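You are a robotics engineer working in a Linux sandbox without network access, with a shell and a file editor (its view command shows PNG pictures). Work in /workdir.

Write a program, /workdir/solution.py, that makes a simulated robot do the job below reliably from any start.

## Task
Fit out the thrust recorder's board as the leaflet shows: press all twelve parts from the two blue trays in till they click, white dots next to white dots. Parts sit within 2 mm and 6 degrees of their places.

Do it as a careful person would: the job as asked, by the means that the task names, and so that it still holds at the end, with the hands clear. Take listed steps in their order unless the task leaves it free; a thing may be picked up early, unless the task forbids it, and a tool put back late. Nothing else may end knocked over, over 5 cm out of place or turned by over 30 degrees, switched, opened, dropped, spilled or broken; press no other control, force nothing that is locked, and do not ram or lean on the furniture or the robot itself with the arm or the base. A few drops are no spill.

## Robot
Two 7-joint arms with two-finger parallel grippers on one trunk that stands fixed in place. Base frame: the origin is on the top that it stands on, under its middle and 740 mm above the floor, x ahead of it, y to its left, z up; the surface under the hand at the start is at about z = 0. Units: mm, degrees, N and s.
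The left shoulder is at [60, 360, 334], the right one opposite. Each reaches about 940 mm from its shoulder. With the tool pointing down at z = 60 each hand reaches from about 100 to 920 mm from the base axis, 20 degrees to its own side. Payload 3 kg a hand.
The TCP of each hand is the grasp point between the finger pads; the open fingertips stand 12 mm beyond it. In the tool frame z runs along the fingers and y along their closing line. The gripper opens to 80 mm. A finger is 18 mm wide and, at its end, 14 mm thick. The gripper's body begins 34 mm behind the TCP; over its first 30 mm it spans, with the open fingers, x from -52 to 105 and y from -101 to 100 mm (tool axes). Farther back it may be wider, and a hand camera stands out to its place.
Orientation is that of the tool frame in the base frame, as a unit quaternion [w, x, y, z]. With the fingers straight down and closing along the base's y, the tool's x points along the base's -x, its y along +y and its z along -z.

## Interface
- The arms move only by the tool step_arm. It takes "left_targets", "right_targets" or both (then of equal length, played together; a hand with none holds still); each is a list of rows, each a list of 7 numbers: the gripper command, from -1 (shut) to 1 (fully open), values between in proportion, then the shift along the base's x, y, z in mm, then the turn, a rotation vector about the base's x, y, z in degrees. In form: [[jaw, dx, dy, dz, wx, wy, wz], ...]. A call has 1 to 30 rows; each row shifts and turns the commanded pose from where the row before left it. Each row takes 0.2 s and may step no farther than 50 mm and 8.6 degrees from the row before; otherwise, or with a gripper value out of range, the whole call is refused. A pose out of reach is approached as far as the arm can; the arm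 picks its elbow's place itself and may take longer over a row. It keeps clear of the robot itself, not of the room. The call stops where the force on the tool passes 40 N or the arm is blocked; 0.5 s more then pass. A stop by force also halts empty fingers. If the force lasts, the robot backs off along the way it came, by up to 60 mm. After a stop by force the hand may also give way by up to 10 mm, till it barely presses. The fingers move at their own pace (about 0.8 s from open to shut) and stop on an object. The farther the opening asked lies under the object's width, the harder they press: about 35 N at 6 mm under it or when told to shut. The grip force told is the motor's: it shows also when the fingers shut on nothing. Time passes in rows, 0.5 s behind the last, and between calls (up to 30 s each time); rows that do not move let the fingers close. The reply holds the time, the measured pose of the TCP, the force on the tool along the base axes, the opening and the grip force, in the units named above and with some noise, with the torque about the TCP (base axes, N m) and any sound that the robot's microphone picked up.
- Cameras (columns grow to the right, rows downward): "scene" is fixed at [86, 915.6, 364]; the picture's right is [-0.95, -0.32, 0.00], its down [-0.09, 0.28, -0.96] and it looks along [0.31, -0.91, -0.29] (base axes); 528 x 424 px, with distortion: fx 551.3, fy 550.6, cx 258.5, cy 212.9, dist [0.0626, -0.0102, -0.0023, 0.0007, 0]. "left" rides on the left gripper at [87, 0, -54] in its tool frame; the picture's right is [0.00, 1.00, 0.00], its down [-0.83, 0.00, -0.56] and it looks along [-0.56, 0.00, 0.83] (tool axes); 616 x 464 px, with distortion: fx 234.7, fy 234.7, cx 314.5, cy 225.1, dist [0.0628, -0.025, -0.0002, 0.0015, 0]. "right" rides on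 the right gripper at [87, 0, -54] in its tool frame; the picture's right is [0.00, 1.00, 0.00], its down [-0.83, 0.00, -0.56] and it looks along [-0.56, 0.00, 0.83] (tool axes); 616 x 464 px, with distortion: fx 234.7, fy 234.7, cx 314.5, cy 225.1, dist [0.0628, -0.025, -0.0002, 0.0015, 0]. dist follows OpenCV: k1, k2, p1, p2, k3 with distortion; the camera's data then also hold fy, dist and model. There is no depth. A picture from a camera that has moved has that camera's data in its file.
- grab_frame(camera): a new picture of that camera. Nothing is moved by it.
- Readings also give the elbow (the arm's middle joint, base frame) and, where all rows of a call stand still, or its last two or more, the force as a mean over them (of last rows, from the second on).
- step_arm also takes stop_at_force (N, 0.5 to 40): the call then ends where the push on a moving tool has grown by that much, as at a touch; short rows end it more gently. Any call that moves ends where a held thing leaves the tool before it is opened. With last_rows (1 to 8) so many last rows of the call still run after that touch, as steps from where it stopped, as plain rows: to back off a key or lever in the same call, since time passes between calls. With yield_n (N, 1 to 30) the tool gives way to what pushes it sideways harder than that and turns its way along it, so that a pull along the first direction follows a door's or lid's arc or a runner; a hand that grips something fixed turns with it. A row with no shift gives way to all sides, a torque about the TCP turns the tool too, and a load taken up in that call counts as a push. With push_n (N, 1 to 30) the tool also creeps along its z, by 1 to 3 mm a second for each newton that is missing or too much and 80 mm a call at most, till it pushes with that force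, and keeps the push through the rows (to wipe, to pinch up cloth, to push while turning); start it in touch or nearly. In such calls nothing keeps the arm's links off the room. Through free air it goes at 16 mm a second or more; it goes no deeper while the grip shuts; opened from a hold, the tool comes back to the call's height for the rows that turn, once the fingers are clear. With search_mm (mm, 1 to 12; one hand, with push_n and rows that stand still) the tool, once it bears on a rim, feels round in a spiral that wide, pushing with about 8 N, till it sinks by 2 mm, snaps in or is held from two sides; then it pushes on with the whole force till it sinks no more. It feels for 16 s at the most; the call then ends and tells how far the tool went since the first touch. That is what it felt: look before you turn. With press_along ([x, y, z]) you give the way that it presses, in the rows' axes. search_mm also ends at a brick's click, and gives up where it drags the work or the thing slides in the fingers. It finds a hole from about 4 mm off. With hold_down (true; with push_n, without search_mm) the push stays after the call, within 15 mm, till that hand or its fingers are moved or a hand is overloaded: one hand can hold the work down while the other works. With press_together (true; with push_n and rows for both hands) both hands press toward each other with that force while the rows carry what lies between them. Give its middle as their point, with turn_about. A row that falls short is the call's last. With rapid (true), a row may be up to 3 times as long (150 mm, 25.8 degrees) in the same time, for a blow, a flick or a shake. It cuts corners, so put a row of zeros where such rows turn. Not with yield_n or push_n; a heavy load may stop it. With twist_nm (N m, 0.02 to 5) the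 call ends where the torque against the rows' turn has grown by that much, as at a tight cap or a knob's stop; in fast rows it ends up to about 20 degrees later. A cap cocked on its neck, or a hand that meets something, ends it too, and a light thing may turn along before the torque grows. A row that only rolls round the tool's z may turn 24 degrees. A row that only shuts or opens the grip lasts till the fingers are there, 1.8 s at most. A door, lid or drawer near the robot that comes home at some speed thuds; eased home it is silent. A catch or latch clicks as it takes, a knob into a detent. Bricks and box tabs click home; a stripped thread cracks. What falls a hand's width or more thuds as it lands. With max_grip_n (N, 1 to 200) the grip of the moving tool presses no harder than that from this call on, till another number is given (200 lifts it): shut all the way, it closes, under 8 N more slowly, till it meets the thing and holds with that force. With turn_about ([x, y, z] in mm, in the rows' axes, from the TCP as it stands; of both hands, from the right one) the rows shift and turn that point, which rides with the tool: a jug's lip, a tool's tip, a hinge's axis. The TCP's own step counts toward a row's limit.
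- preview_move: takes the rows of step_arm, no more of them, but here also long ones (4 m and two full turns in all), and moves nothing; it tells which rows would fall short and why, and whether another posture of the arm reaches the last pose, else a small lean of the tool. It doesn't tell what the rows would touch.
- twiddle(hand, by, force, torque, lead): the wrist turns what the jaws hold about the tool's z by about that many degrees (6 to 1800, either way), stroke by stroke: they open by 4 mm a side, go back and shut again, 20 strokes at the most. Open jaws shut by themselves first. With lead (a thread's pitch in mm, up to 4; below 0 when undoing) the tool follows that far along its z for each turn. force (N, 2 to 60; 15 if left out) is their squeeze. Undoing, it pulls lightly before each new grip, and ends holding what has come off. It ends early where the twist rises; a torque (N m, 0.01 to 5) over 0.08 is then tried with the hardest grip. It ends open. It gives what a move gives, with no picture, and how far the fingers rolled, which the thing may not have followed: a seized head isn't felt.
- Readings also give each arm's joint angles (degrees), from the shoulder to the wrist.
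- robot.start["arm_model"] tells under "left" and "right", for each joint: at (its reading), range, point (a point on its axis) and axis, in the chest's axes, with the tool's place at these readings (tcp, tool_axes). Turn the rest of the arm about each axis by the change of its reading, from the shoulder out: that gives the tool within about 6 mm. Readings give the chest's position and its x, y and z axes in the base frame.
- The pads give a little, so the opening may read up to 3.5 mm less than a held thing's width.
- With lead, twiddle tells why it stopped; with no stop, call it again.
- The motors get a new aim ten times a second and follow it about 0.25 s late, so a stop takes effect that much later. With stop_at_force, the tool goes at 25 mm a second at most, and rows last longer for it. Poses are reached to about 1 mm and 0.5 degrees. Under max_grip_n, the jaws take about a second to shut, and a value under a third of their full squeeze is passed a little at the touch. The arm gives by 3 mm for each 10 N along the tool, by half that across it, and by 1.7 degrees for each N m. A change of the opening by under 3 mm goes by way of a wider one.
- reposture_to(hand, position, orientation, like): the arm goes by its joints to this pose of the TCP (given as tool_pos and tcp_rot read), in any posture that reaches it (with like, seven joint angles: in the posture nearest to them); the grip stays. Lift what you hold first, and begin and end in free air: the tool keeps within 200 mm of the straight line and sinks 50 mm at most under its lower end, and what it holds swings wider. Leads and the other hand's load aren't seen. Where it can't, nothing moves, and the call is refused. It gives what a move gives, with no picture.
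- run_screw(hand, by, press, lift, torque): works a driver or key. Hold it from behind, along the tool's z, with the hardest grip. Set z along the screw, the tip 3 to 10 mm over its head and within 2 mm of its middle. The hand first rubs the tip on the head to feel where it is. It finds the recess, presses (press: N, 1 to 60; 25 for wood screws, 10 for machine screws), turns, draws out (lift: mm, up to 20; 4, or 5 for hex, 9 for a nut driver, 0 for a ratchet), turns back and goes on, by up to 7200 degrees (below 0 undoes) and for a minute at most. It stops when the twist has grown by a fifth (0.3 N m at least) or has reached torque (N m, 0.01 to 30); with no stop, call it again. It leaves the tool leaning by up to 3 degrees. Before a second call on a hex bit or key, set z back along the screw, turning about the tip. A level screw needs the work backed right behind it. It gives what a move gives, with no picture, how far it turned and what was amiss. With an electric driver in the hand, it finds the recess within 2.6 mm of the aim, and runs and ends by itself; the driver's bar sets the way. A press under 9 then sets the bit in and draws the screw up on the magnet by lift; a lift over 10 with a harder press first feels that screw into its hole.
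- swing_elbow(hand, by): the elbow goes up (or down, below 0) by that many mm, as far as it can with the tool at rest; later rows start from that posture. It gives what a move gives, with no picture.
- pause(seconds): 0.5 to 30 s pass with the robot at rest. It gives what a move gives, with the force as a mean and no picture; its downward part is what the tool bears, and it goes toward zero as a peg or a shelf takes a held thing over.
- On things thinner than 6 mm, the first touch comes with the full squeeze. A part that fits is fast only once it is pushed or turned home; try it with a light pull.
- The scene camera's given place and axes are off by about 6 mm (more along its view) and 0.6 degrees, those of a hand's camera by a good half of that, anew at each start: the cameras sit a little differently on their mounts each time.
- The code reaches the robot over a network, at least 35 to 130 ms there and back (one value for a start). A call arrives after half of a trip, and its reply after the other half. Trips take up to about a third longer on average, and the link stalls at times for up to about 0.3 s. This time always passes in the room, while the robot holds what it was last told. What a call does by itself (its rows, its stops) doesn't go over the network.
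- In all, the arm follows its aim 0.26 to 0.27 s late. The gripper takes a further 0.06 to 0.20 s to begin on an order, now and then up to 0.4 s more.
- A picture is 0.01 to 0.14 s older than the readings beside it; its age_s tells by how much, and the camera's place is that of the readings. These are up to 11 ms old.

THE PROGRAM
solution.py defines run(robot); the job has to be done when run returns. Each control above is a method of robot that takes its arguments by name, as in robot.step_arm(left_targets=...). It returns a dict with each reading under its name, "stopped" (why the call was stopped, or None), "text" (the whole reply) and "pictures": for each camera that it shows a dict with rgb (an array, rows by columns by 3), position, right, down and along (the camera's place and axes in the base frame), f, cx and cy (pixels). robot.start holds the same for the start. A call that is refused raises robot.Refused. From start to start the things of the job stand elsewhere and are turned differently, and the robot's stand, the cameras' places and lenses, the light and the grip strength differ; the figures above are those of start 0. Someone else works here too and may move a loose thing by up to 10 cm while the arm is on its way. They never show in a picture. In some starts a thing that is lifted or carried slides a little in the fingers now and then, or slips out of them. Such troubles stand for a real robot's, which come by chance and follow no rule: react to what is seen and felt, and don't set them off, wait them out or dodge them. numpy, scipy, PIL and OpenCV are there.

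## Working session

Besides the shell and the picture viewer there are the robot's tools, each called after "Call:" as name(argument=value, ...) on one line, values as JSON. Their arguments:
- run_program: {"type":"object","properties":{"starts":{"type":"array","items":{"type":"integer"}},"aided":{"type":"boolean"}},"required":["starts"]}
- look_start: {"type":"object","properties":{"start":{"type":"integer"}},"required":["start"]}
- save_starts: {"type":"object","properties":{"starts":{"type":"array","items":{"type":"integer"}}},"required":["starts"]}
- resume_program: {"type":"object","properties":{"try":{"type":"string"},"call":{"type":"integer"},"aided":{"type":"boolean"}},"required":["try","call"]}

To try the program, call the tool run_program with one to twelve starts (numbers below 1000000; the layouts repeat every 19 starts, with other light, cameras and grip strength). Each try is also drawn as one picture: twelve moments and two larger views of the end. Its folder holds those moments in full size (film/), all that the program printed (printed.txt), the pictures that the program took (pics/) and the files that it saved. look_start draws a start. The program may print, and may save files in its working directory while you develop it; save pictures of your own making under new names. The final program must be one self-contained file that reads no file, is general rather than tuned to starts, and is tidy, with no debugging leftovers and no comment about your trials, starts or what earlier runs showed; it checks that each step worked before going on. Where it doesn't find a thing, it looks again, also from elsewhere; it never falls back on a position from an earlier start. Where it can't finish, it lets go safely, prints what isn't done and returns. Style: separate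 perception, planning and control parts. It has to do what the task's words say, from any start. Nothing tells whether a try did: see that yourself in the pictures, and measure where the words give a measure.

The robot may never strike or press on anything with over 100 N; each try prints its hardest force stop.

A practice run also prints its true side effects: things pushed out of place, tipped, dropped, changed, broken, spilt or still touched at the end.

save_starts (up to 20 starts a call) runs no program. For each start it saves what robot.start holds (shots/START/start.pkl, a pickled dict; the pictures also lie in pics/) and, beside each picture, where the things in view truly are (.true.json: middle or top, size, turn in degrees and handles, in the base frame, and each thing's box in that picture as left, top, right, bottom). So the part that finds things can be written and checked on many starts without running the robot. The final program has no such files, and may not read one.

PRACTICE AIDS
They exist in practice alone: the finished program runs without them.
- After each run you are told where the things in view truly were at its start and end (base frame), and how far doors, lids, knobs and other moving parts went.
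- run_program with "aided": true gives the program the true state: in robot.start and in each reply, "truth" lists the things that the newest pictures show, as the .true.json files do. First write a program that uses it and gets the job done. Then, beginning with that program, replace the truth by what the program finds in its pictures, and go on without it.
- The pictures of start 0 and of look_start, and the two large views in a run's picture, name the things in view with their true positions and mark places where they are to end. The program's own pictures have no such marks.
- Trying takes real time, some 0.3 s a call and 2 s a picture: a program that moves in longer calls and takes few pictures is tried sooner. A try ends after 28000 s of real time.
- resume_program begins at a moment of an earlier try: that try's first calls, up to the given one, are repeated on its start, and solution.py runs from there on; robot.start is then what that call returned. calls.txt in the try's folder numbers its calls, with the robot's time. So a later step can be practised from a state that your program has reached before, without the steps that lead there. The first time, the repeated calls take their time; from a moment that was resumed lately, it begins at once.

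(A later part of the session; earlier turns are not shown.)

```bash
cd /workdir; wc -l src/* dev/*.py; cat dev/mk.sh; cat src/a_head.py src/b_shape.py
```

```text
    92 src/a_head.py
    86 src/b_shape.py
   164 src/c_things.py
   198 src/d_view.py
   158 src/e_board.py
   186 src/f_parts.py
   138 src/g_survey.py
   251 src/m_room.py
    55 src/n_sight.py
   113 src/o_holds.py
   139 src/p_plans.py
   101 src/r_arm.py
    45 dev/ba0.py
    28 dev/ba1.py
    44 dev/base.py
    43 dev/bfit.py
    47 dev/cal0.py
    38 dev/cam.py
    22 dev/col.py
    23 dev/col2.py
    14 dev/crops.py
    25 dev/lib.py
    69 dev/mfit.py
    47 dev/mfit2.py
    16 dev/mfit3.py
     9 dev/show.py
     8 dev/t_cal.py
    25 dev/t_fit.py
     7 dev/t_h.py
    20 dev/t_h2.py
    14 dev/t_one.py
    19 dev/t_rec.py
     5 dev/t_s2.py
    27 dev/t_sur.py
     4 dev/t_sv.py
    12 dev/tab.py
    50 dev/x_1.py
    37 dev/x_2.py
   104 dev/x_common.py
    20 dev/x_data.py
  2503 total
#!/bin/bash
# usage: mk.sh [extra files]  -> solution.py
cd /workdir; cat src/[a-y]_*.py "$@" > solution.py; python3 -m py_compile solution.py && wc -l solution.py
"""Fits out the thrust recorder's board: finds the twelve parts, turns them pins-down and presses them in.

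The file has four parts: knowledge of the things, perception, planning and control. Units are mm, degrees and N.
"""
import collections
import copy
import functools
import itertools

import cv2
import numpy as np
from scipy.optimize import least_squares
from scipy.spatial.transform import Rotation

# ======================================================================================================================
# Geometry
# ======================================================================================================================

X, Y, Z = np.eye(3)


def first(pair):
    return pair[0]


def rot(vector):
    """Rotation matrix of a rotation vector in degrees."""
    return cv2.Rodrigues(np.radians(np.asarray(vector, float)))[0]


def rotvec(matrix):
    """Rotation vector, in degrees, of a rotation matrix."""
    return Rotation.from_matrix(matrix).as_rotvec(degrees=True)


def norm(vector):
    return float(np.linalg.norm(vector))


def unit(vector):
    return np.asarray(vector, float) / max(norm(vector), 1e-9)


def angle_between(a, b):
    return float(np.degrees(np.arccos(np.clip(unit(a) @ unit(b), -1, 1))))


def heading(vector):
    """Direction of a vector as seen from above."""
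    return float(np.degrees(np.arctan2(vector[1], vector[0])))


def wrap(angle):
    return (angle + 180) % 360 - 180


def skew(v):
    return np.array([[0, -v[2], v[1]], [v[2], 0, -v[0]], [-v[1], v[0], 0.]])


def least_turn(a, b):
    """The smallest rotation that takes direction a to direction b."""
    return rot(unit(np.cross(a, b)) * angle_between(a, b))


class Pose:
    """A rigid placement. `a @ b` chains two of them, `a(points)` maps points."""

    def __init__(self, p=(0, 0, 0), R=np.eye(3)):
        self.p, self.R = np.array(p, float), np.array(R, float)

    def __matmul__(self, other):
        return Pose(self(other.p), self.R @ other.R)

    def __call__(self, points):
        return np.asarray(points, float) @ self.R.T + self.p

    def inv(self):
        return Pose(-self.p @ self.R, self.R.T)

    def shifted(self, shift):
        return Pose(self.p + shift, self.R)

    def nudged(self, twist):
        """Shifted by twist[:3] and turned about its own origin by twist[3:], both in the outer axes."""
        return Pose(self.p + twist[:3], rot(twist[3:]) @ self.R)

    def twist_to(self, other):
        return np.r_[other.p - self.p, rotvec(other.R @ self.R.T)]

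    def at_height(self, z):
        return Pose([self.p[0], self.p[1], z], self.R)


# ======================================================================================================================
# The things: shapes of the parts, the board and the hands
# ======================================================================================================================

class Solid:
    """A convex piece of a shape. Each face is (corners, normal, shade); faces of one shade share their colour."""

    def __init__(self, material, faces):
        self.faces = [(np.array(c, float), np.array(n, float), (material, shade)) for c, n, shade in faces]
        corners = np.vstack([face[0] for face in self.faces])
        self.low, self.high = corners.min(0), corners.max(0)

    def mark(self, material, corners, normal):
        """Paints a flat patch on one of the faces."""
        self.faces.append((np.array(corners, float), np.array(normal, float), (material, 'mark')))
        return self

    def shifted(self, shift):
        moved = copy.copy(self)
        moved.faces = [(corners + shift, normal, shade) for corners, normal, shade in self.faces]
        moved.low, moved.high = self.low + shift, self.high + shift
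        return moved


def rectangle(centre, a, b):
    return [np.add(centre, i * np.asarray(a) + j * np.asarray(b)) for i, j in ((-1, -1), (1, -1), (1, 1), (-1, 1))]


def circle(x, y, z, radius, count=12):
    turn = np.arange(count) * 2 * np.pi / count
    radius *= 1 + 3.3 / count ** 2
    return np.c_[x + radius * np.cos(turn), y + radius * np.sin(turn), np.full(count, float(z))]


def block(material, x, y, length, width, z0, z1, plain=False):
    centre, half = np.array([x, y, (z0 + z1) / 2]), np.diag([length, width, z1 - z0]) / 2
    return Solid(material, [(rectangle(centre + sign * half[k], half[k - 1], half[k - 2]), sign * np.eye(3)[k],
                             '' if plain else '-+'[sign > 0] + 'xyz'[k]) for k in range(3) for sign in (-1, 1)])


def drum(material, x, y, radius, z0, z1, count=16):
    low, high = circle(x, y, z0, radius, count), circle(x, y, z1, radius, count)
    faces = [([low[k - 1], low[k], high[k], high[k - 1]], unit(low[k - 1] + low[k] - 2 * low.mean(0)), f'side{k // 2}')
             for k in range(count)]
    return Solid(material, faces + [(low, -Z, '-z'), (high, Z, '+z')])


class Shape:
    """A set of solids that can be drawn as a picture of shade numbers."""

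    def __init__(self, solids):
        self.solids = solids
        faces = [(k, *face) for k, solid in enumerate(solids) for face in solid.faces]
        self.shades = sorted({face[3] for face in faces})
        self.materials = [shade[0] for shade in self.shades]
        self.corners = np.vstack([face[1] for face in faces])
        ends = np.cumsum([len(face[1]) for face in faces])
        self.spans = list(zip(np.r_[0, ends[:-1]], ends))
        self.solid_of = np.array([face[0] for face in faces])
        self.normals = np.array([face[2] for face in faces])
        self.offsets = np.array([face[1][0] @ face[2] for face in faces])
        self.shade_of = [self.shades.index(face[3]) + 1 for face in faces]
        self.low = np.array([solid.low for solid in solids])
        self.high = np.array([solid.high for solid in solids])
        self.bounds = np.array([self.low.min(0), self.high.max(0)])
        self.box = np.array(list(itertools.product(*self.bounds.T)))
        self.middle = self.bounds.mean(0)

    def faces_toward(self, eye):
        """The faces that an eye at this place sees from the front, the farthest first."""
        level = np.maximum(abs(self.low[:, 2] - eye[2]), abs(self.high[:, 2] - eye[2]))
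        gap = np.linalg.norm(np.maximum(0, np.maximum(self.low - eye, eye - self.high))[:, :2], axis=1)
        rank = np.argsort(np.lexsort((-gap, -level.round(1))))
        front = np.flatnonzero(self.normals @ eye > self.offsets)
        return front[np.argsort(rank[self.solid_of[front]], kind='stable')]

    def draw(self, pixels, eye, size, fine=1):
        """Shade numbers (0 for nothing) on a canvas `fine` times as fine as the pixels that the corners fall on."""
        canvas = np.zeros((size[0] * fine, size[1] * fine), np.uint8)
        points = np.round(((pixels + .5) * fine - .5) * 16).astype(np.int32)
        for face in self.faces_toward(eye):
            start, end = self.spans[face]
            cv2.fillConvexPoly(canvas, points[start:end], self.shade_of[face], cv2.LINE_8, 4)
        return canvas
```

```bash
cd /workdir; cat src/c_things.py
```

```text
# A part's frame: z up from the tips of its pins, x along its length, and its white dot toward -x, -y.
# The board's frame: z up from the table, x and y to the right and up as in the leaflet's picture from above.

PIN_LENGTH = 5.
DECK_Z, SOCKET_Z, SHAFT_Z = 18., 24.5, 36.
BOARD_SIZE = np.array([216., 146.])
TRAY_SIZE, TRAY_FLOOR_Z, TRAY_RIM_Z, TRAY_RIM_WIDTH = 220., 4., 14., 4.
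FINGER_REACH, FINGER_WIDTH, FINGER_THICKNESS, FULL_OPENING = 12., 18., 14., 80.


class Kind:
    """A kind of part. `body` is the box that the fingers hold, `key` the turn after which it fits again."""

    def __init__(self, name, colour, solids, body, key=360, is_round=False, seat_z=SOCKET_Z - PIN_LENGTH):
        self.name, self.colour, self.shape = name, colour, Shape(solids)
        length, width, z0, z1 = body
        self.body = np.array([[-length / 2, -width / 2, z0], [length / 2, width / 2, z1]])
        self.key, self.is_round, self.seat_z = key, is_round, seat_z
        self.height = self.shape.bounds[1, 2]
        self.radius = norm(np.ptp(self.shape.bounds, axis=0)) / 2
        self.is_flat = z1 - z0 < 3

    def spins(self):
        """The turns about its own axis after which the part looks and fits the same."""
        return [rot(Z * turn) for turn in range(0, 360, self.key)]

    def turn_between(self, one, two):
        return min(norm(rotvec(one.R @ spin @ two.R.T)) for spin in self.spins())


def pins(count, pitch, rows):
    return [block('pin', (k - (count - 1) / 2) * pitch, y, .7, .7, 0, PIN_LENGTH, plain=True)
            for k in range(count) for y in rows]


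def dotted(solid, x, y):
    return solid.mark('dot', circle(x, y, solid.high[2], 1.75), Z)


def module(name, colour, length, width, pin_count, fittings):
    rows = (2.5 - width / 2, width / 2 - 2.5)
    solids = pins(pin_count, 2.54, rows)
    solids += [block('black', 0, y, length - 5, 2.5, PIN_LENGTH, 7.5, plain=True) for y in rows]
    solids += [dotted(block(colour, 0, 0, length - .1, width - .1, 7.5, 9.1), 2.4 - length / 2, 2.3 - width / 2)]
    solids += [block(material, x, 0, a, b, 9.1, 9.1 + rise) for material, x, a, b, rise in fittings]
    return Kind(name, colour, solids, (length, width, 7.5, 9.1))


def plug_body():
    body = dotted(block('green', 0, 0, 20.8, 11.6, 5, 19.8), -8.1, -3.6)
    for x in (np.arange(4) - 1.5) * 5.1:
        body.mark('green', circle(x, 1.4, 19.8, 1.9), Z)
        body.mark('hole', rectangle([x, -5.8, 10.9], 1.55 * X, 2.15 * Z), -Y)
    return body


AMPLIFIER = module('amplifier', 'green', 30, 20, 9, [('black', 0, 10, 5.1, 1.6), ('tan', 10, 3.1, 6, 1.5)])
CURRENT = module('current module', 'red', 26, 18, 8, [('black', 2, 10.4, 8.2, 3.5), ('metal', 10, 3, 8, 1.8)])
CLOCK = module('clock module', 'purple', 24, 22, 7, [('metal', 2, 13.1, 11.9, 3.4)])
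DISPLAY = module('display', 'teal', 42, 26, 14, [('glass', 1.6, 33.5, 15.7, 2.3)])
PROCESSOR = module('processor', 'blue', 44, 19, 15,
                   [('metal', -17.8, 8, 7.6, 3.8), ('black', 2.9, 7, 7, 1.2), ('white', 12.9, 4, 5, 2)])
RELAY = Kind('relay', 'orange', pins(3, 6.2, (-5.4, 5.4)) + [dotted(block('orange', 0, 0, 18.8, 15.4, 5.5, 20.4), -6.4, -4.9)],
             (19, 15.5, 5.5, 20.5))
BUZZER = Kind('buzzer', 'black', pins(2, 6.2, (0,)) + [dotted(drum('black', 0, 0, 6.8, 5.3, 14.9), -3.25, -3.25).mark(
    'metal', circle(0, 0, 14.9, 1.2), Z)],
              (14, 14, 5, 15), is_round=True)
PLUG = Kind('terminal plug', 'green', pins(4, 5.1, (0,)) + [plug_body()], (21, 12, 5, 20))
FUSE = Kind('fuse', 'yellow', [block('metal', x, 0, 4.7, .8, 0, 5.5, plain=True) for x in (-4.7, 4.7)]
            + [block('yellow', 0, 0, 18.3, 3.6, 5.5, 15.3), block('yellow', 0, 0, 19, 5, 15.3, 17.2)],
            (19, 5, 5.5, 17.2), key=180)
KNOB = Kind('knob', 'metal', [drum('ribs', 0, 0, 8.5, 0, 12.6), drum('cap', 0, 0, 8.1, 12.6, 14.6)],
            (17, 17, 0, 14.6), key=15, is_round=True, seat_z=26.)
KINDS = (AMPLIFIER, CURRENT, FUSE, CLOCK, PROCESSOR, RELAY, BUZZER, DISPLAY, PLUG, KNOB)


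class Socket:
    """A place on the board: `shape` is what stands there, `seat` the pose of the part once it is home."""

    def __init__(self, label, kind, x, y, material=None, length=0., rows=(0,), dot=None):
        self.label, self.kind, self.seat = label, kind, Pose([x, y, kind.seat_z])
        if material is None:
            solids = [block('metal', x, y, 12, 12, DECK_Z, SOCKET_Z), drum('metal', x, y, 3, SOCKET_Z, 34.5, 12)]
        else:
            solids = [block(material, x, y + row, length, 4.85, DECK_Z, SOCKET_Z).mark(
                'gold', rectangle([x, y + row, SOCKET_Z], (length / 2 - 2.4) * X, Y), Z) for row in rows]
        if dot:
            solids.append(Solid('white', [(circle(x - dot[0], y - dot[1], DECK_Z, 1.75), Z, 'mark')]))
        self.shape = Shape(solids)
        self.fitted = Shape([solid for solid in solids if solid.high[2] <= SOCKET_Z]
                            + [solid.shifted(self.seat.p) for solid in kind.shape.solids if solid.high[2] > 5.6])


def double_socket(label, kind, x, y):
    length, width = np.ceil(2 * kind.body[1, :2])
    return Socket(label, kind, x, y, 'black', length - 1.6, (2.5 - width / 2, width / 2 - 2.5),
                  (length / 2 + 3, width / 2 + 1))


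SOCKETS = (  # in the order of the leaflet's steps
    double_socket('THRUST', AMPLIFIER, -68, 44),
    double_socket('TORQUE', AMPLIFIER, -22, 44),
    Socket('FUSE', FUSE, 70, 44, 'white', 19),
    double_socket('CURRENT', CURRENT, 24, 44),
    double_socket('CLOCK', CLOCK, -14, 0),
    double_socket('CPU', PROCESSOR, -66, 0),
    double_socket('RELAY', RELAY, 30, 0),
    Socket('BUZZER', BUZZER, -6, -44, 'black', 11.4, dot=(8, 7)),
    double_socket('DISPLAY', DISPLAY, -60, -44),
    Socket('MOTOR', PLUG, 74, 0, 'green', 20.4, dot=(13.5, 7)),
    Socket('POWER', PLUG, 74, -44, 'green', 20.4, dot=(13.5, 7)),
    Socket('MENU', KNOB, 33, -44),
)
DECK = Shape([block('deck', 0, 0, 208, 138, 16.4, DECK_Z)])
BOARD_BASE = Shape([block('metal', 0, 0, *BOARD_SIZE, 0, DECK_Z)])
TRAY = Shape([block('tray', 0, 0, TRAY_SIZE, TRAY_SIZE, 0, TRAY_FLOOR_Z)]
             + [block('tray', *(axis * sign * (TRAY_SIZE - TRAY_RIM_WIDTH) / 2),
                      *(TRAY_SIZE - axis * (TRAY_SIZE - TRAY_RIM_WIDTH)), TRAY_FLOOR_Z, TRAY_RIM_Z)
                for axis in np.eye(2) for sign in (1, -1)])
TRAY_STANDS = (Shape([block('tray', 60 * sign, 42 * sign, 24, 9, TRAY_FLOOR_Z, 11.5) for sign in (1, -1)]),
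               Shape([block('tray', 60 * sign, -42 * sign, 9, 24, TRAY_FLOOR_Z, 11.5) for sign in (1, -1)]))
LEAFLET_WIDTH, LEAFLET_DEPTH, LEAFLET_LEAN = 420., 193., Pose(R=rot(Y * 31))
LEAFLET = Shape([block('white', 90, 0, 180, LEAFLET_WIDTH, 0, 310)])


def finger_solids(opening):
    """The two fingers in the tool's frame: tip, middle and root."""
    pieces = ((0, FINGER_THICKNESS, FINGER_WIDTH, -9, FINGER_REACH), (6, 21, 20, -22, -9), (8, 28, 22, -36, -22))
    return [block('hand', 0, side * (opening / 2 + (inner + outer) / 2), width, outer - inner, z0, z1)
            for side in (-1, 1) for inner, outer, width, z0, z1 in pieces]


HAND_SOLIDS = [block('hand', 0, 0, 42, 204, -108, -34), block('hand', -36, 0, 32, 36, -84, -43),
               block('hand', 97, 0, 36, 34, -82, -46), block('hand', 52, 0, 60, 12, -102, -70)]
WRIST_SOLIDS = [block('hand', 0, 0, 100, 100, -270, -108)]


class Paint:
    """How a material looks: its usual colour, how much shading changes it, and how much white glare it may add."""

    def __init__(self, colour, shading=.25, glare=.05, tint=.07):
        self.colour = np.array(colour, np.float32)
        spread = shading ** 2 * np.outer(colour, colour) + glare ** 2 + np.diag((tint * self.colour) ** 2 + .015 ** 2)
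        self.root = np.linalg.cholesky(np.linalg.inv(spread)).astype(np.float32)

    def likelihood(self, image):
        return np.exp(-.5 * (((image - self.colour) @ self.root) ** 2).sum(-1)) * np.prod(np.diag(self.root)) / 15.75


PAINTS = {
    'white': Paint((.9, .88, .85), .2, .02, .05), 'dot': Paint((.9, .88, .85), .25, .02, .05),
    'metal': Paint((.74, .71, .7), .1, .24, .04),
    'cap': Paint((.71, .68, .64), .05, .22, .03), 'ribs': Paint((.33, .28, .23), .3, .05, .2),
    'black': Paint((.22, .21, .2), .05, .08, .07), 'glass': Paint((.16, .16, .17), .05, .12, .03),
    'pin': Paint((.5, .42, .28), .35, .07, .15), 'hole': Paint((.18, .27, .18), .4, .04, .12),
    'gold': Paint((.36, .33, .24), .33, .07, .2), 'tan': Paint((.64, .53, .35), .19, .04, .04),
    'green': Paint((.29, .54, .33), .2, .08, .05), 'red': Paint((.62, .27, .25), .2, .15, .03),
    'blue': Paint((.26, .34, .59), .17, .08, .03), 'purple': Paint((.39, .29, .49), .15, .09, .05),
    'teal': Paint((.27, .5, .49), .23, .13, .03), 'orange': Paint((.84, .44, .24), .24, .1, .03),
    'yellow': Paint((.86, .72, .23), .25, .13, .03), 'deck': Paint((.47, .32, .22), .2, .06, .04),
    'tray': Paint((.52, .64, .73), .2, .07, .02), 'wood': Paint((.62, .47, .31), .2, .05, .02),
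}
```

```bash
cd /workdir; cat src/d_view.py src/e_board.py
```

```text
# ======================================================================================================================
# Perception: pictures, and fitting shapes to them
# ======================================================================================================================

def blur(image, sigma):
    return cv2.GaussianBlur(image, (0, 0), sigma, borderType=cv2.BORDER_REPLICATE).reshape(image.shape)


def grow(mask, radius):
    kernel = cv2.getStructuringElement(cv2.MORPH_ELLIPSE, (2 * radius + 1, 2 * radius + 1))
    return cv2.dilate(mask.astype(np.uint8), kernel) > 0


def fill_in(image, known):
    """The image with its unknown pixels replaced by the nearby known ones."""
    weight = known.astype(np.float32)[..., None]
    both = np.concatenate([image * weight, weight], axis=2)
    size = (both.shape[1], both.shape[0])
    wide = cv2.resize(blur(cv2.resize(both, None, fx=.25, fy=.25, interpolation=cv2.INTER_AREA), 2.), size)
    mix = blur(both, 1.5) + 3e-3 * wide + 1e-6 * both.mean((0, 1))
    return mix[..., :3] / np.maximum(mix[..., 3:], 1e-12)


class View:
    """A picture freed of lens distortion, with the pose of its camera. `clear` marks the pixels that may be used."""

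    lens_maps = {}

    def __init__(self, picture, mount=Pose()):
        u, _, vt = np.linalg.svd(np.array([picture['right'], picture['down'], picture['along']], float).T)
        self.told = Pose(picture['position'], u @ vt)
        self.camera = self.told @ mount
        self.focal = np.array([picture['f'], picture.get('fy', picture['f'])])
        self.centre = np.array([picture['cx'], picture['cy']])
        self.size = picture['rgb'].shape[:2]
        lens = (*self.focal, *self.centre, *picture.get('dist', np.zeros(5)), *self.size)
        if lens not in self.lens_maps:
            matrix = np.array([[lens[0], 0, lens[2]], [0, lens[1], lens[3]], [0, 0, 1]])
            self.lens_maps[lens] = cv2.initUndistortRectifyMap(matrix, np.array(lens[4:9]), None, matrix,
                                                               self.size[::-1], cv2.CV_32FC1)
        across, down = self.lens_maps[lens]
        self.rgb = cv2.remap(np.ascontiguousarray(picture['rgb']), across, down, cv2.INTER_CUBIC,
                             borderMode=cv2.BORDER_REPLICATE).astype(np.float32) / 255
        self.clear = (across > 1) & (across < self.size[1] - 2) & (down > 1) & (down < self.size[0] - 2)

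    def mounted(self, mount):
        """The same view, with the camera at another place on its mount."""
        view = copy.copy(self)
        view.camera = self.told @ mount
        return view

    def depth(self, points):
        return (np.asarray(points, float) - self.camera.p) @ self.camera.R[:, 2]

    def project(self, points):
        local = (np.asarray(points, float) - self.camera.p) @ self.camera.R
        return local[..., :2] / np.maximum(local[..., 2:], 1.) * self.focal + self.centre

    def rays(self, pixels):
        """Directions through the pixels, scaled to a depth of one."""
        flat = (np.asarray(pixels, float) - self.centre) / self.focal
        return np.concatenate([flat, np.ones(flat.shape[:-1] + (1,))], axis=-1) @ self.camera.R.T

    def on_level(self, pixels, z):
        rays = self.rays(pixels)
        return self.camera.p + rays * ((z - self.camera.p[2]) / np.minimum(rays[..., 2:], -1e-3))

    def sees(self, points):
        """Which of the points fall on usable pixels."""
        u, v = np.moveaxis(np.round(self.project(points)).astype(int), -1, 0)
        inside = (self.depth(points) > 20) & (u >= 0) & (u < self.size[1]) & (v >= 0) & (v < self.size[0])
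        return inside & self.clear[np.clip(v, 0, self.size[0] - 1), np.clip(u, 0, self.size[1] - 1)]

    def outline(self, shape, pose):
        """The pixels that a shape covers."""
        mask = np.zeros(self.size, np.uint8)
        for low, high in zip(shape.low, shape.high):
            corners = pose(list(itertools.product(*zip(low, high))))
            corners = corners[self.depth(corners) > 5]
            if len(corners) > 2:
                pixels = np.clip(self.project(corners), -9000, 9000)
                cv2.fillConvexPoly(mask, cv2.convexHull(np.round(pixels).astype(np.int32)), 1)
        return mask > 0


class Patch:
    """The piece of a view round one shape. It compares the picture with a drawing of the shape at a given pose."""

    SOFTNESS = .85
    OUTLIER = .07

    def __init__(self, view, shape, pose, margin=12, hidden=None):
        self.view, self.shape = view, shape
        corners = pose(shape.box)
        pixels = view.project(corners)
        self.origin = np.maximum(np.floor(pixels.min(0)) - margin, 0).astype(int)
        end = np.minimum(np.ceil(pixels.max(0)) + margin, view.size[::-1]).astype(int)
        self.usable = bool(view.depth(corners).min() > 20 and (end - self.origin).min() > min(margin, 12) + 4)
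        if self.usable:
            self.window = np.s_[self.origin[1]:end[1], self.origin[0]:end[0]]
            self.image = view.rgb[self.window]
            self.clear = view.clear[self.window] & (True if hidden is None else ~hidden[self.window])
            self.size = self.clear.shape
            self.usable = self.clear.mean() > .15

    def draw(self, pose, fine=1):
        pixels = self.view.project(pose(self.shape.corners)) - self.origin
        return self.shape.draw(pixels, pose.inv()(self.view.camera.p), self.size, fine)

    def cover(self, pose, fine=4):
        """The shades that are in view, and for each how much of each pixel it covers."""
        canvas = self.draw(pose, fine)
        rows, columns = np.nonzero(canvas)
        numbers = canvas[rows, columns]
        shades = np.flatnonzero(np.bincount(numbers, minlength=1))
        cells = ((rows // fine) * self.size[1] + columns // fine) * len(shades) + np.searchsorted(shades, numbers)
        counts = np.bincount(cells, minlength=self.clear.size * len(shades))
        return shades - 1, counts.reshape(*self.size, len(shades)).astype(np.float32) / fine ** 2

    def compare(self, pose, coarse=0., fine=4):
        """Paints the drawing in the colours that suit the picture best; gives what is left over and the edges."""
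        shades, cover = self.cover(pose, fine)
        if not len(shades):
            return None
        behind = fill_in(self.image, self.clear & ~grow(cover.sum(2) > .2, 2 + int(coarse)))
        image = blur(self.image, coarse) if coarse else self.image
        cover = blur(cover, np.hypot(self.SOFTNESS, coarse))
        alpha = cover.sum(2)
        used = (alpha > .01) & ~grow(~self.clear, 1 + int(coarse))
        weights, own = cover[used], (image - (1 - alpha[..., None]) * behind)[used]
        mean = (weights.T @ image[used] + 1e-3) / (weights.sum(0)[:, None] + 2e-3)
        colours = np.linalg.solve(weights.T @ weights + .2 * np.eye(len(shades)), weights.T @ own + .2 * mean)
        painted = cover @ np.clip(colours, 0, 1).astype(np.float32)
        edges = [np.gradient(painted, axis=k)[used] - np.gradient(alpha, axis=k)[used][:, None] * behind[used]
                 for k in (1, 0)]
        return used, own - painted[used], edges

    def surface(self, pose, rays):
        """Roughly where rays meet the shape, or pass it: their first points on the boxes round its solids."""
        eye, local = pose.inv()(self.view.camera.p), rays @ pose.R
        bulky = np.argsort(-np.prod(self.shape.high - self.shape.low, axis=1))[:4]
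        steps = 1 / np.where(abs(local) < 1e-6, 1e-6, local)[:, None]
        one, two = (self.shape.low[bulky] - eye) * steps, (self.shape.high[bulky] - eye) * steps
        enter, leave = np.minimum(one, two).max(2), np.maximum(one, two).min(2)
        miss = np.maximum(enter - leave, 0)
        best = np.argmin(enter + 100 * miss, axis=1)
        depth = np.take_along_axis(enter - miss / 2, best[:, None], 1)
        span = self.view.depth(pose(self.shape.box))
        return self.view.camera.p + rays * np.clip(depth, span.min(), span.max())

    def equations(self, pose, coarse=0.):
        """Normal equations for the twist of the shape that would make the drawing match the picture better."""
        compared = self.compare(pose, coarse, 2 if coarse else 4)
        if compared is None:
            return np.zeros((6, 6)), np.zeros(6)
        used, rest, (du, dv) = compared
        sharp = (du ** 2 + dv ** 2).sum(1) > 1e-4 / (1 + coarse) ** 2
        rest, du, dv = rest[sharp], du[sharp], dv[sharp]
        pixels = np.argwhere(used)[sharp, ::-1] + self.origin
        view = self.view
        points = self.surface(pose, view.rays(pixels))
        flat, axes = (pixels - view.centre) / view.focal, view.camera.R.T
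        flows = [(axes[k] - flat[:, k:k + 1] * axes[2]) * (view.focal[k] / view.depth(points))[:, None] for k in (0, 1)]
        flows = [np.c_[flow, np.radians(np.cross(points - pose.p, flow))] for flow in flows]
        slopes = -(du[:, :, None] * flows[0][:, None] + dv[:, :, None] * flows[1][:, None])
        trust = 1 / np.sqrt(1 + (rest ** 2).sum(1) / self.OUTLIER ** 2) / .1 ** 2
        weighted = (slopes * trust[:, None, None]).reshape(-1, 6)
        return weighted.T @ slopes.reshape(-1, 6), weighted.T @ rest.ravel()

    def guarded_equations(self, pose, coarse=0.):
        """The same, allowing for the shape being a little untrue: above all, one view says little about distance."""
        matrix, pull = self.equations(pose, coarse)
        middle = pose(self.shape.middle)
        ray, doubt, lever = middle - self.view.camera.p, np.diag([.1] * 3 + [1.] * 3) ** 2, np.eye(6)
        doubt[:3, :3] += np.outer(ray, ray) * .025 ** 2
        lever[:3, 3:] = np.radians(skew(middle - pose.p))
        damping = np.linalg.inv(np.eye(6) + matrix @ lever @ doubt @ lever.T)
        return damping @ matrix, damping @ pull


COARSE_TO_FINE = (2., 2., 2., 1., 1., 0., 0., 0., 0.)
FINE = (1., 0., 0., 0.)
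FLAT = np.array([1, 1, 0, 0, 0, 1.])


def align(patches, pose, slack, steps=COARSE_TO_FINE, axes=np.eye(3)):
    """Moves a pose till its drawings match the patches. Slack is how far it may be off, along and about the axes."""
    frame = np.kron(np.eye(2), axes)
    stiffness = frame @ np.diag(1 / np.maximum(slack, 1e-3) ** 2) @ frame.T
    start = pose
    for coarse in steps:
        sums = [patch.guarded_equations(pose, coarse) for patch in patches if patch.usable]
        matrix = stiffness + sum(s[0] for s in sums)
        step = np.linalg.solve(matrix, stiffness @ pose.twist_to(start) + sum(s[1] for s in sums))
        pose = pose.nudged(1.3 * step / max(1, norm(step[:3]) / 2, norm(step[3:]) / 8))
    return pose


# ======================================================================================================================
# Perception: the board, and each camera's true place on its hand
# ======================================================================================================================

class Chart:
    """A level rectangle of the room as a picture: columns grow along x and rows along y."""

    def __init__(self, low, high, pitch):
        self.low, self.pitch = np.array(low[:2], float), pitch
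        self.size = tuple(np.ceil((np.array(high[:2]) - self.low) / pitch).astype(int)[::-1])

    def places(self, pixels, z=0.):
        flat = np.asarray(pixels, float) * self.pitch + self.low
        return np.concatenate([flat, np.full(flat.shape[:-1] + (1,), float(z))], axis=-1)

    def pixels(self, points):
        return (np.asarray(points, float)[..., :2] - self.low) / self.pitch

    def grid(self, z):
        return self.places(np.dstack(np.mgrid[:self.size[0], :self.size[1]][::-1]), z)

    def lay_out(self, views, z):
        """The views projected on a level, each place from the nearest camera that sees it; and where that is any."""
        grid = self.grid(z)
        image, nearest = np.zeros(self.size + (3,), np.float32), np.full(self.size, np.inf)
        for view in views:
            distance = np.where(view.sees(grid), np.linalg.norm(grid - view.camera.p, axis=2), np.inf)
            source = blur(view.rgb, max(.3, .4 * self.pitch * view.focal[0] / view.camera.p[2]))
            warped = cv2.remap(source, view.project(grid).astype(np.float32), None, cv2.INTER_LINEAR)
            image[distance < nearest] = warped[distance < nearest]
            nearest = np.minimum(nearest, distance)
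        return image, np.isfinite(nearest)


def contrast(image, known, sigma):
    """How much each pixel differs from its surroundings, whatever the light."""
    weight = known.astype(np.float32)[..., None]
    level = np.log(image + .1)
    return weight * np.clip(level - blur(level * weight, sigma) / np.maximum(blur(weight, sigma), 1e-3), -.8, .8)


def best_match(image, pattern):
    """Where a pattern fits a picture best: the likeness, from -1 to 1, and the pixel of the pattern's first corner."""
    _, product, _, (x, y) = cv2.minMaxLoc(cv2.matchTemplate(image, pattern, cv2.TM_CCORR))
    under = image[y:y + pattern.shape[0], x:x + pattern.shape[1]][pattern.any(axis=2)]
    return product / max(norm(under) * norm(pattern), 1e-6), np.array([x, y])


def board_shapes(seated):
    """What is to be seen of the board: the shape of each socket, or of the part in it, in the board's frame."""
    return [socket.fitted if socket in seated else socket.shape for socket in SOCKETS]


def paint_board(project, eye, size, seated):
    """The board in its plain colours, and the pixels that it covers."""
    image, known = np.zeros(size + (3,), np.float32), np.zeros(size, bool)
    for shape in [DECK] + sorted(board_shapes(seated), key=lambda shape: -norm(shape.middle - eye)):
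        canvas = shape.draw(project(shape.corners), eye, size)
        colours = np.array([PAINTS[material].colour for material in shape.materials])
        image[canvas > 0] = colours[canvas[canvas > 0] - 1]
        known |= canvas > 0
    return image, known


def search_board(view, seated):
    """Looks for the board, turned any way, in a view from above. Gives its likeness and its rough pose."""
    chart = Chart(view.camera.p - 340, view.camera.p + 340, 2.)
    scene = contrast(*chart.lay_out([view], SOCKET_Z), 5.)
    sheet = Chart([-130, -130], [130, 130], .5)
    image, known = (cv2.resize(layer.astype(np.float32), None, fx=.25, fy=.25, interpolation=cv2.INTER_AREA)
                    for layer in paint_board(sheet.pixels, 1e4 * Z, sheet.size, seated))
    pattern = blur(contrast(image, known > .99, 5.), .8)
    middle = np.array([64.625, 64.625])
    found = []
    for yaw in range(0, 360, 4):
        turned = cv2.warpAffine(pattern, cv2.getRotationMatrix2D(tuple(middle), -yaw, 1), pattern.shape[:2])
        likeness, corner = best_match(scene, turned)
        found.append((likeness, Pose(chart.places(corner + middle), rot(Z * yaw))))
    best = max(found, key=first)[1]
    rival = max((one for one in found if norm(best.twist_to(one[1])[3:]) > 30), key=first)[1]
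    return max((track_board(view, pose, seated) for pose in (best, rival)), key=first)


def shift_board(view, board, seated, reach=14):
    """Shifts a rough pose of the board to where a view shows it. Gives the likeness and that pose."""
    image, known = paint_board(lambda points: view.project(board(points)), board.inv()(view.camera.p), view.size, seated)
    known &= view.clear
    if known.sum() < 2000:
        return 0., board
    x, y, width, height = cv2.boundingRect(known.astype(np.uint8))
    pattern = blur(contrast(image, known, 8.), 1.)[y:y + height, x:x + width]
    scene = np.pad(contrast(view.rgb, view.clear & grow(known, 3), 8.), ((reach, reach), (reach, reach), (0, 0)))
    likeness, corner = best_match(scene[y:y + height + 2 * reach, x:x + width + 2 * reach], pattern)
    middle = np.argwhere(known).mean(0)[::-1]
    return likeness, board.shifted(view.on_level(middle + corner - reach, DECK_Z) - view.on_level(middle, DECK_Z))


def track_board(view, board, seated):
    """As shift_board, and turns the pose too for as long as the likeness grows."""
    best = shift_board(view, board, seated)
    for step in (1.2, -1.2):
        for _ in range(5):
            turned = shift_board(view, Pose(best[1].p, rot(Z * step) @ best[1].R), seated)
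            if turned[0] <= best[0]:
                break
            best = turned
    return best


def board_patches(view, board, seated):
    """A patch for each socket in view; its neighbours are kept out of it."""
    shapes = board_shapes(seated)
    outlines = [grow(view.outline(shape, board), 2) for shape in shapes]
    layers = np.sum(outlines, axis=0)
    patches = [Patch(view, shape, board, 8, layers > outline) for shape, outline in zip(shapes, outlines)
               if view.depth(board(shape.box)).min() > 20]
    return [patch for patch in patches if patch.usable]


def fit_board(view, board, seated, steps=COARSE_TO_FINE):
    """The exact pose of the board in a view, given a close one; and the patches that it rests on."""
    patches = board_patches(view, board, seated)
    return align(patches, board, np.array([3, 3, .3, .1, .1, 2]), steps), patches


def calibrate(views, board):
    """Finds a camera's offset on its mount, and the board's pose, from views of the empty board from several sides.

    Gives the mount, the board's pose and how badly the views disagree (about 1 when all is well).
    """
    def likeness(depth):
        return sum(shift_board(view.mounted(Pose(depth * Z)), board, ())[0] for view in views[:3])

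    mount = Pose(max(range(-12, 13, 3), key=likeness) * Z)
    for steps in (COARSE_TO_FINE[1:-2], FINE):
        sights = [sight_board(view.mounted(mount), board, steps) for view in views]

        def misfit(values):
            offset, pose = Pose().nudged(values[:6]), Pose(board.p * FLAT[:3], rot(Z * heading(board.R[:, 0]))).nudged(values[6:])
            gaps = [pose.twist_to(view.told @ offset @ seen) @ root for view, (seen, root) in zip(views, sights)]
            return np.r_[np.concatenate(gaps), values / np.array([4, 4, 6, .6, .6, .6, 20, 20, .7, .1, .1, 5])]

        solution = least_squares(misfit, np.zeros(12), loss='soft_l1', f_scale=2.)
        mount = Pose().nudged(solution.x[:6])
        board = Pose(board.p * FLAT[:3], rot(Z * heading(board.R[:, 0]))).nudged(solution.x[6:])
    return mount, board, float(np.sqrt(np.mean(solution.fun ** 2)))


def sight_board(view, board, steps):
    """The empty board's pose in the camera's frame by one view alone, and the weights that this pose deserves."""
    pose = track_board(view, board, ())[1] if len(steps) > len(FINE) else board
    patches = board_patches(view, pose, ())
    pose = align(patches, pose, np.array([6, 6, 6, 2, 2, 2]), steps)
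    weight = sum((patch.equations(pose)[0] for patch in patches), 1e-3 * np.eye(6))
    doubt = np.linalg.inv(weight) + np.diag([.12] * 3 + [.08] * 3) ** 2
    return view.camera.inv() @ pose, np.linalg.cholesky(np.linalg.inv(doubt))
```

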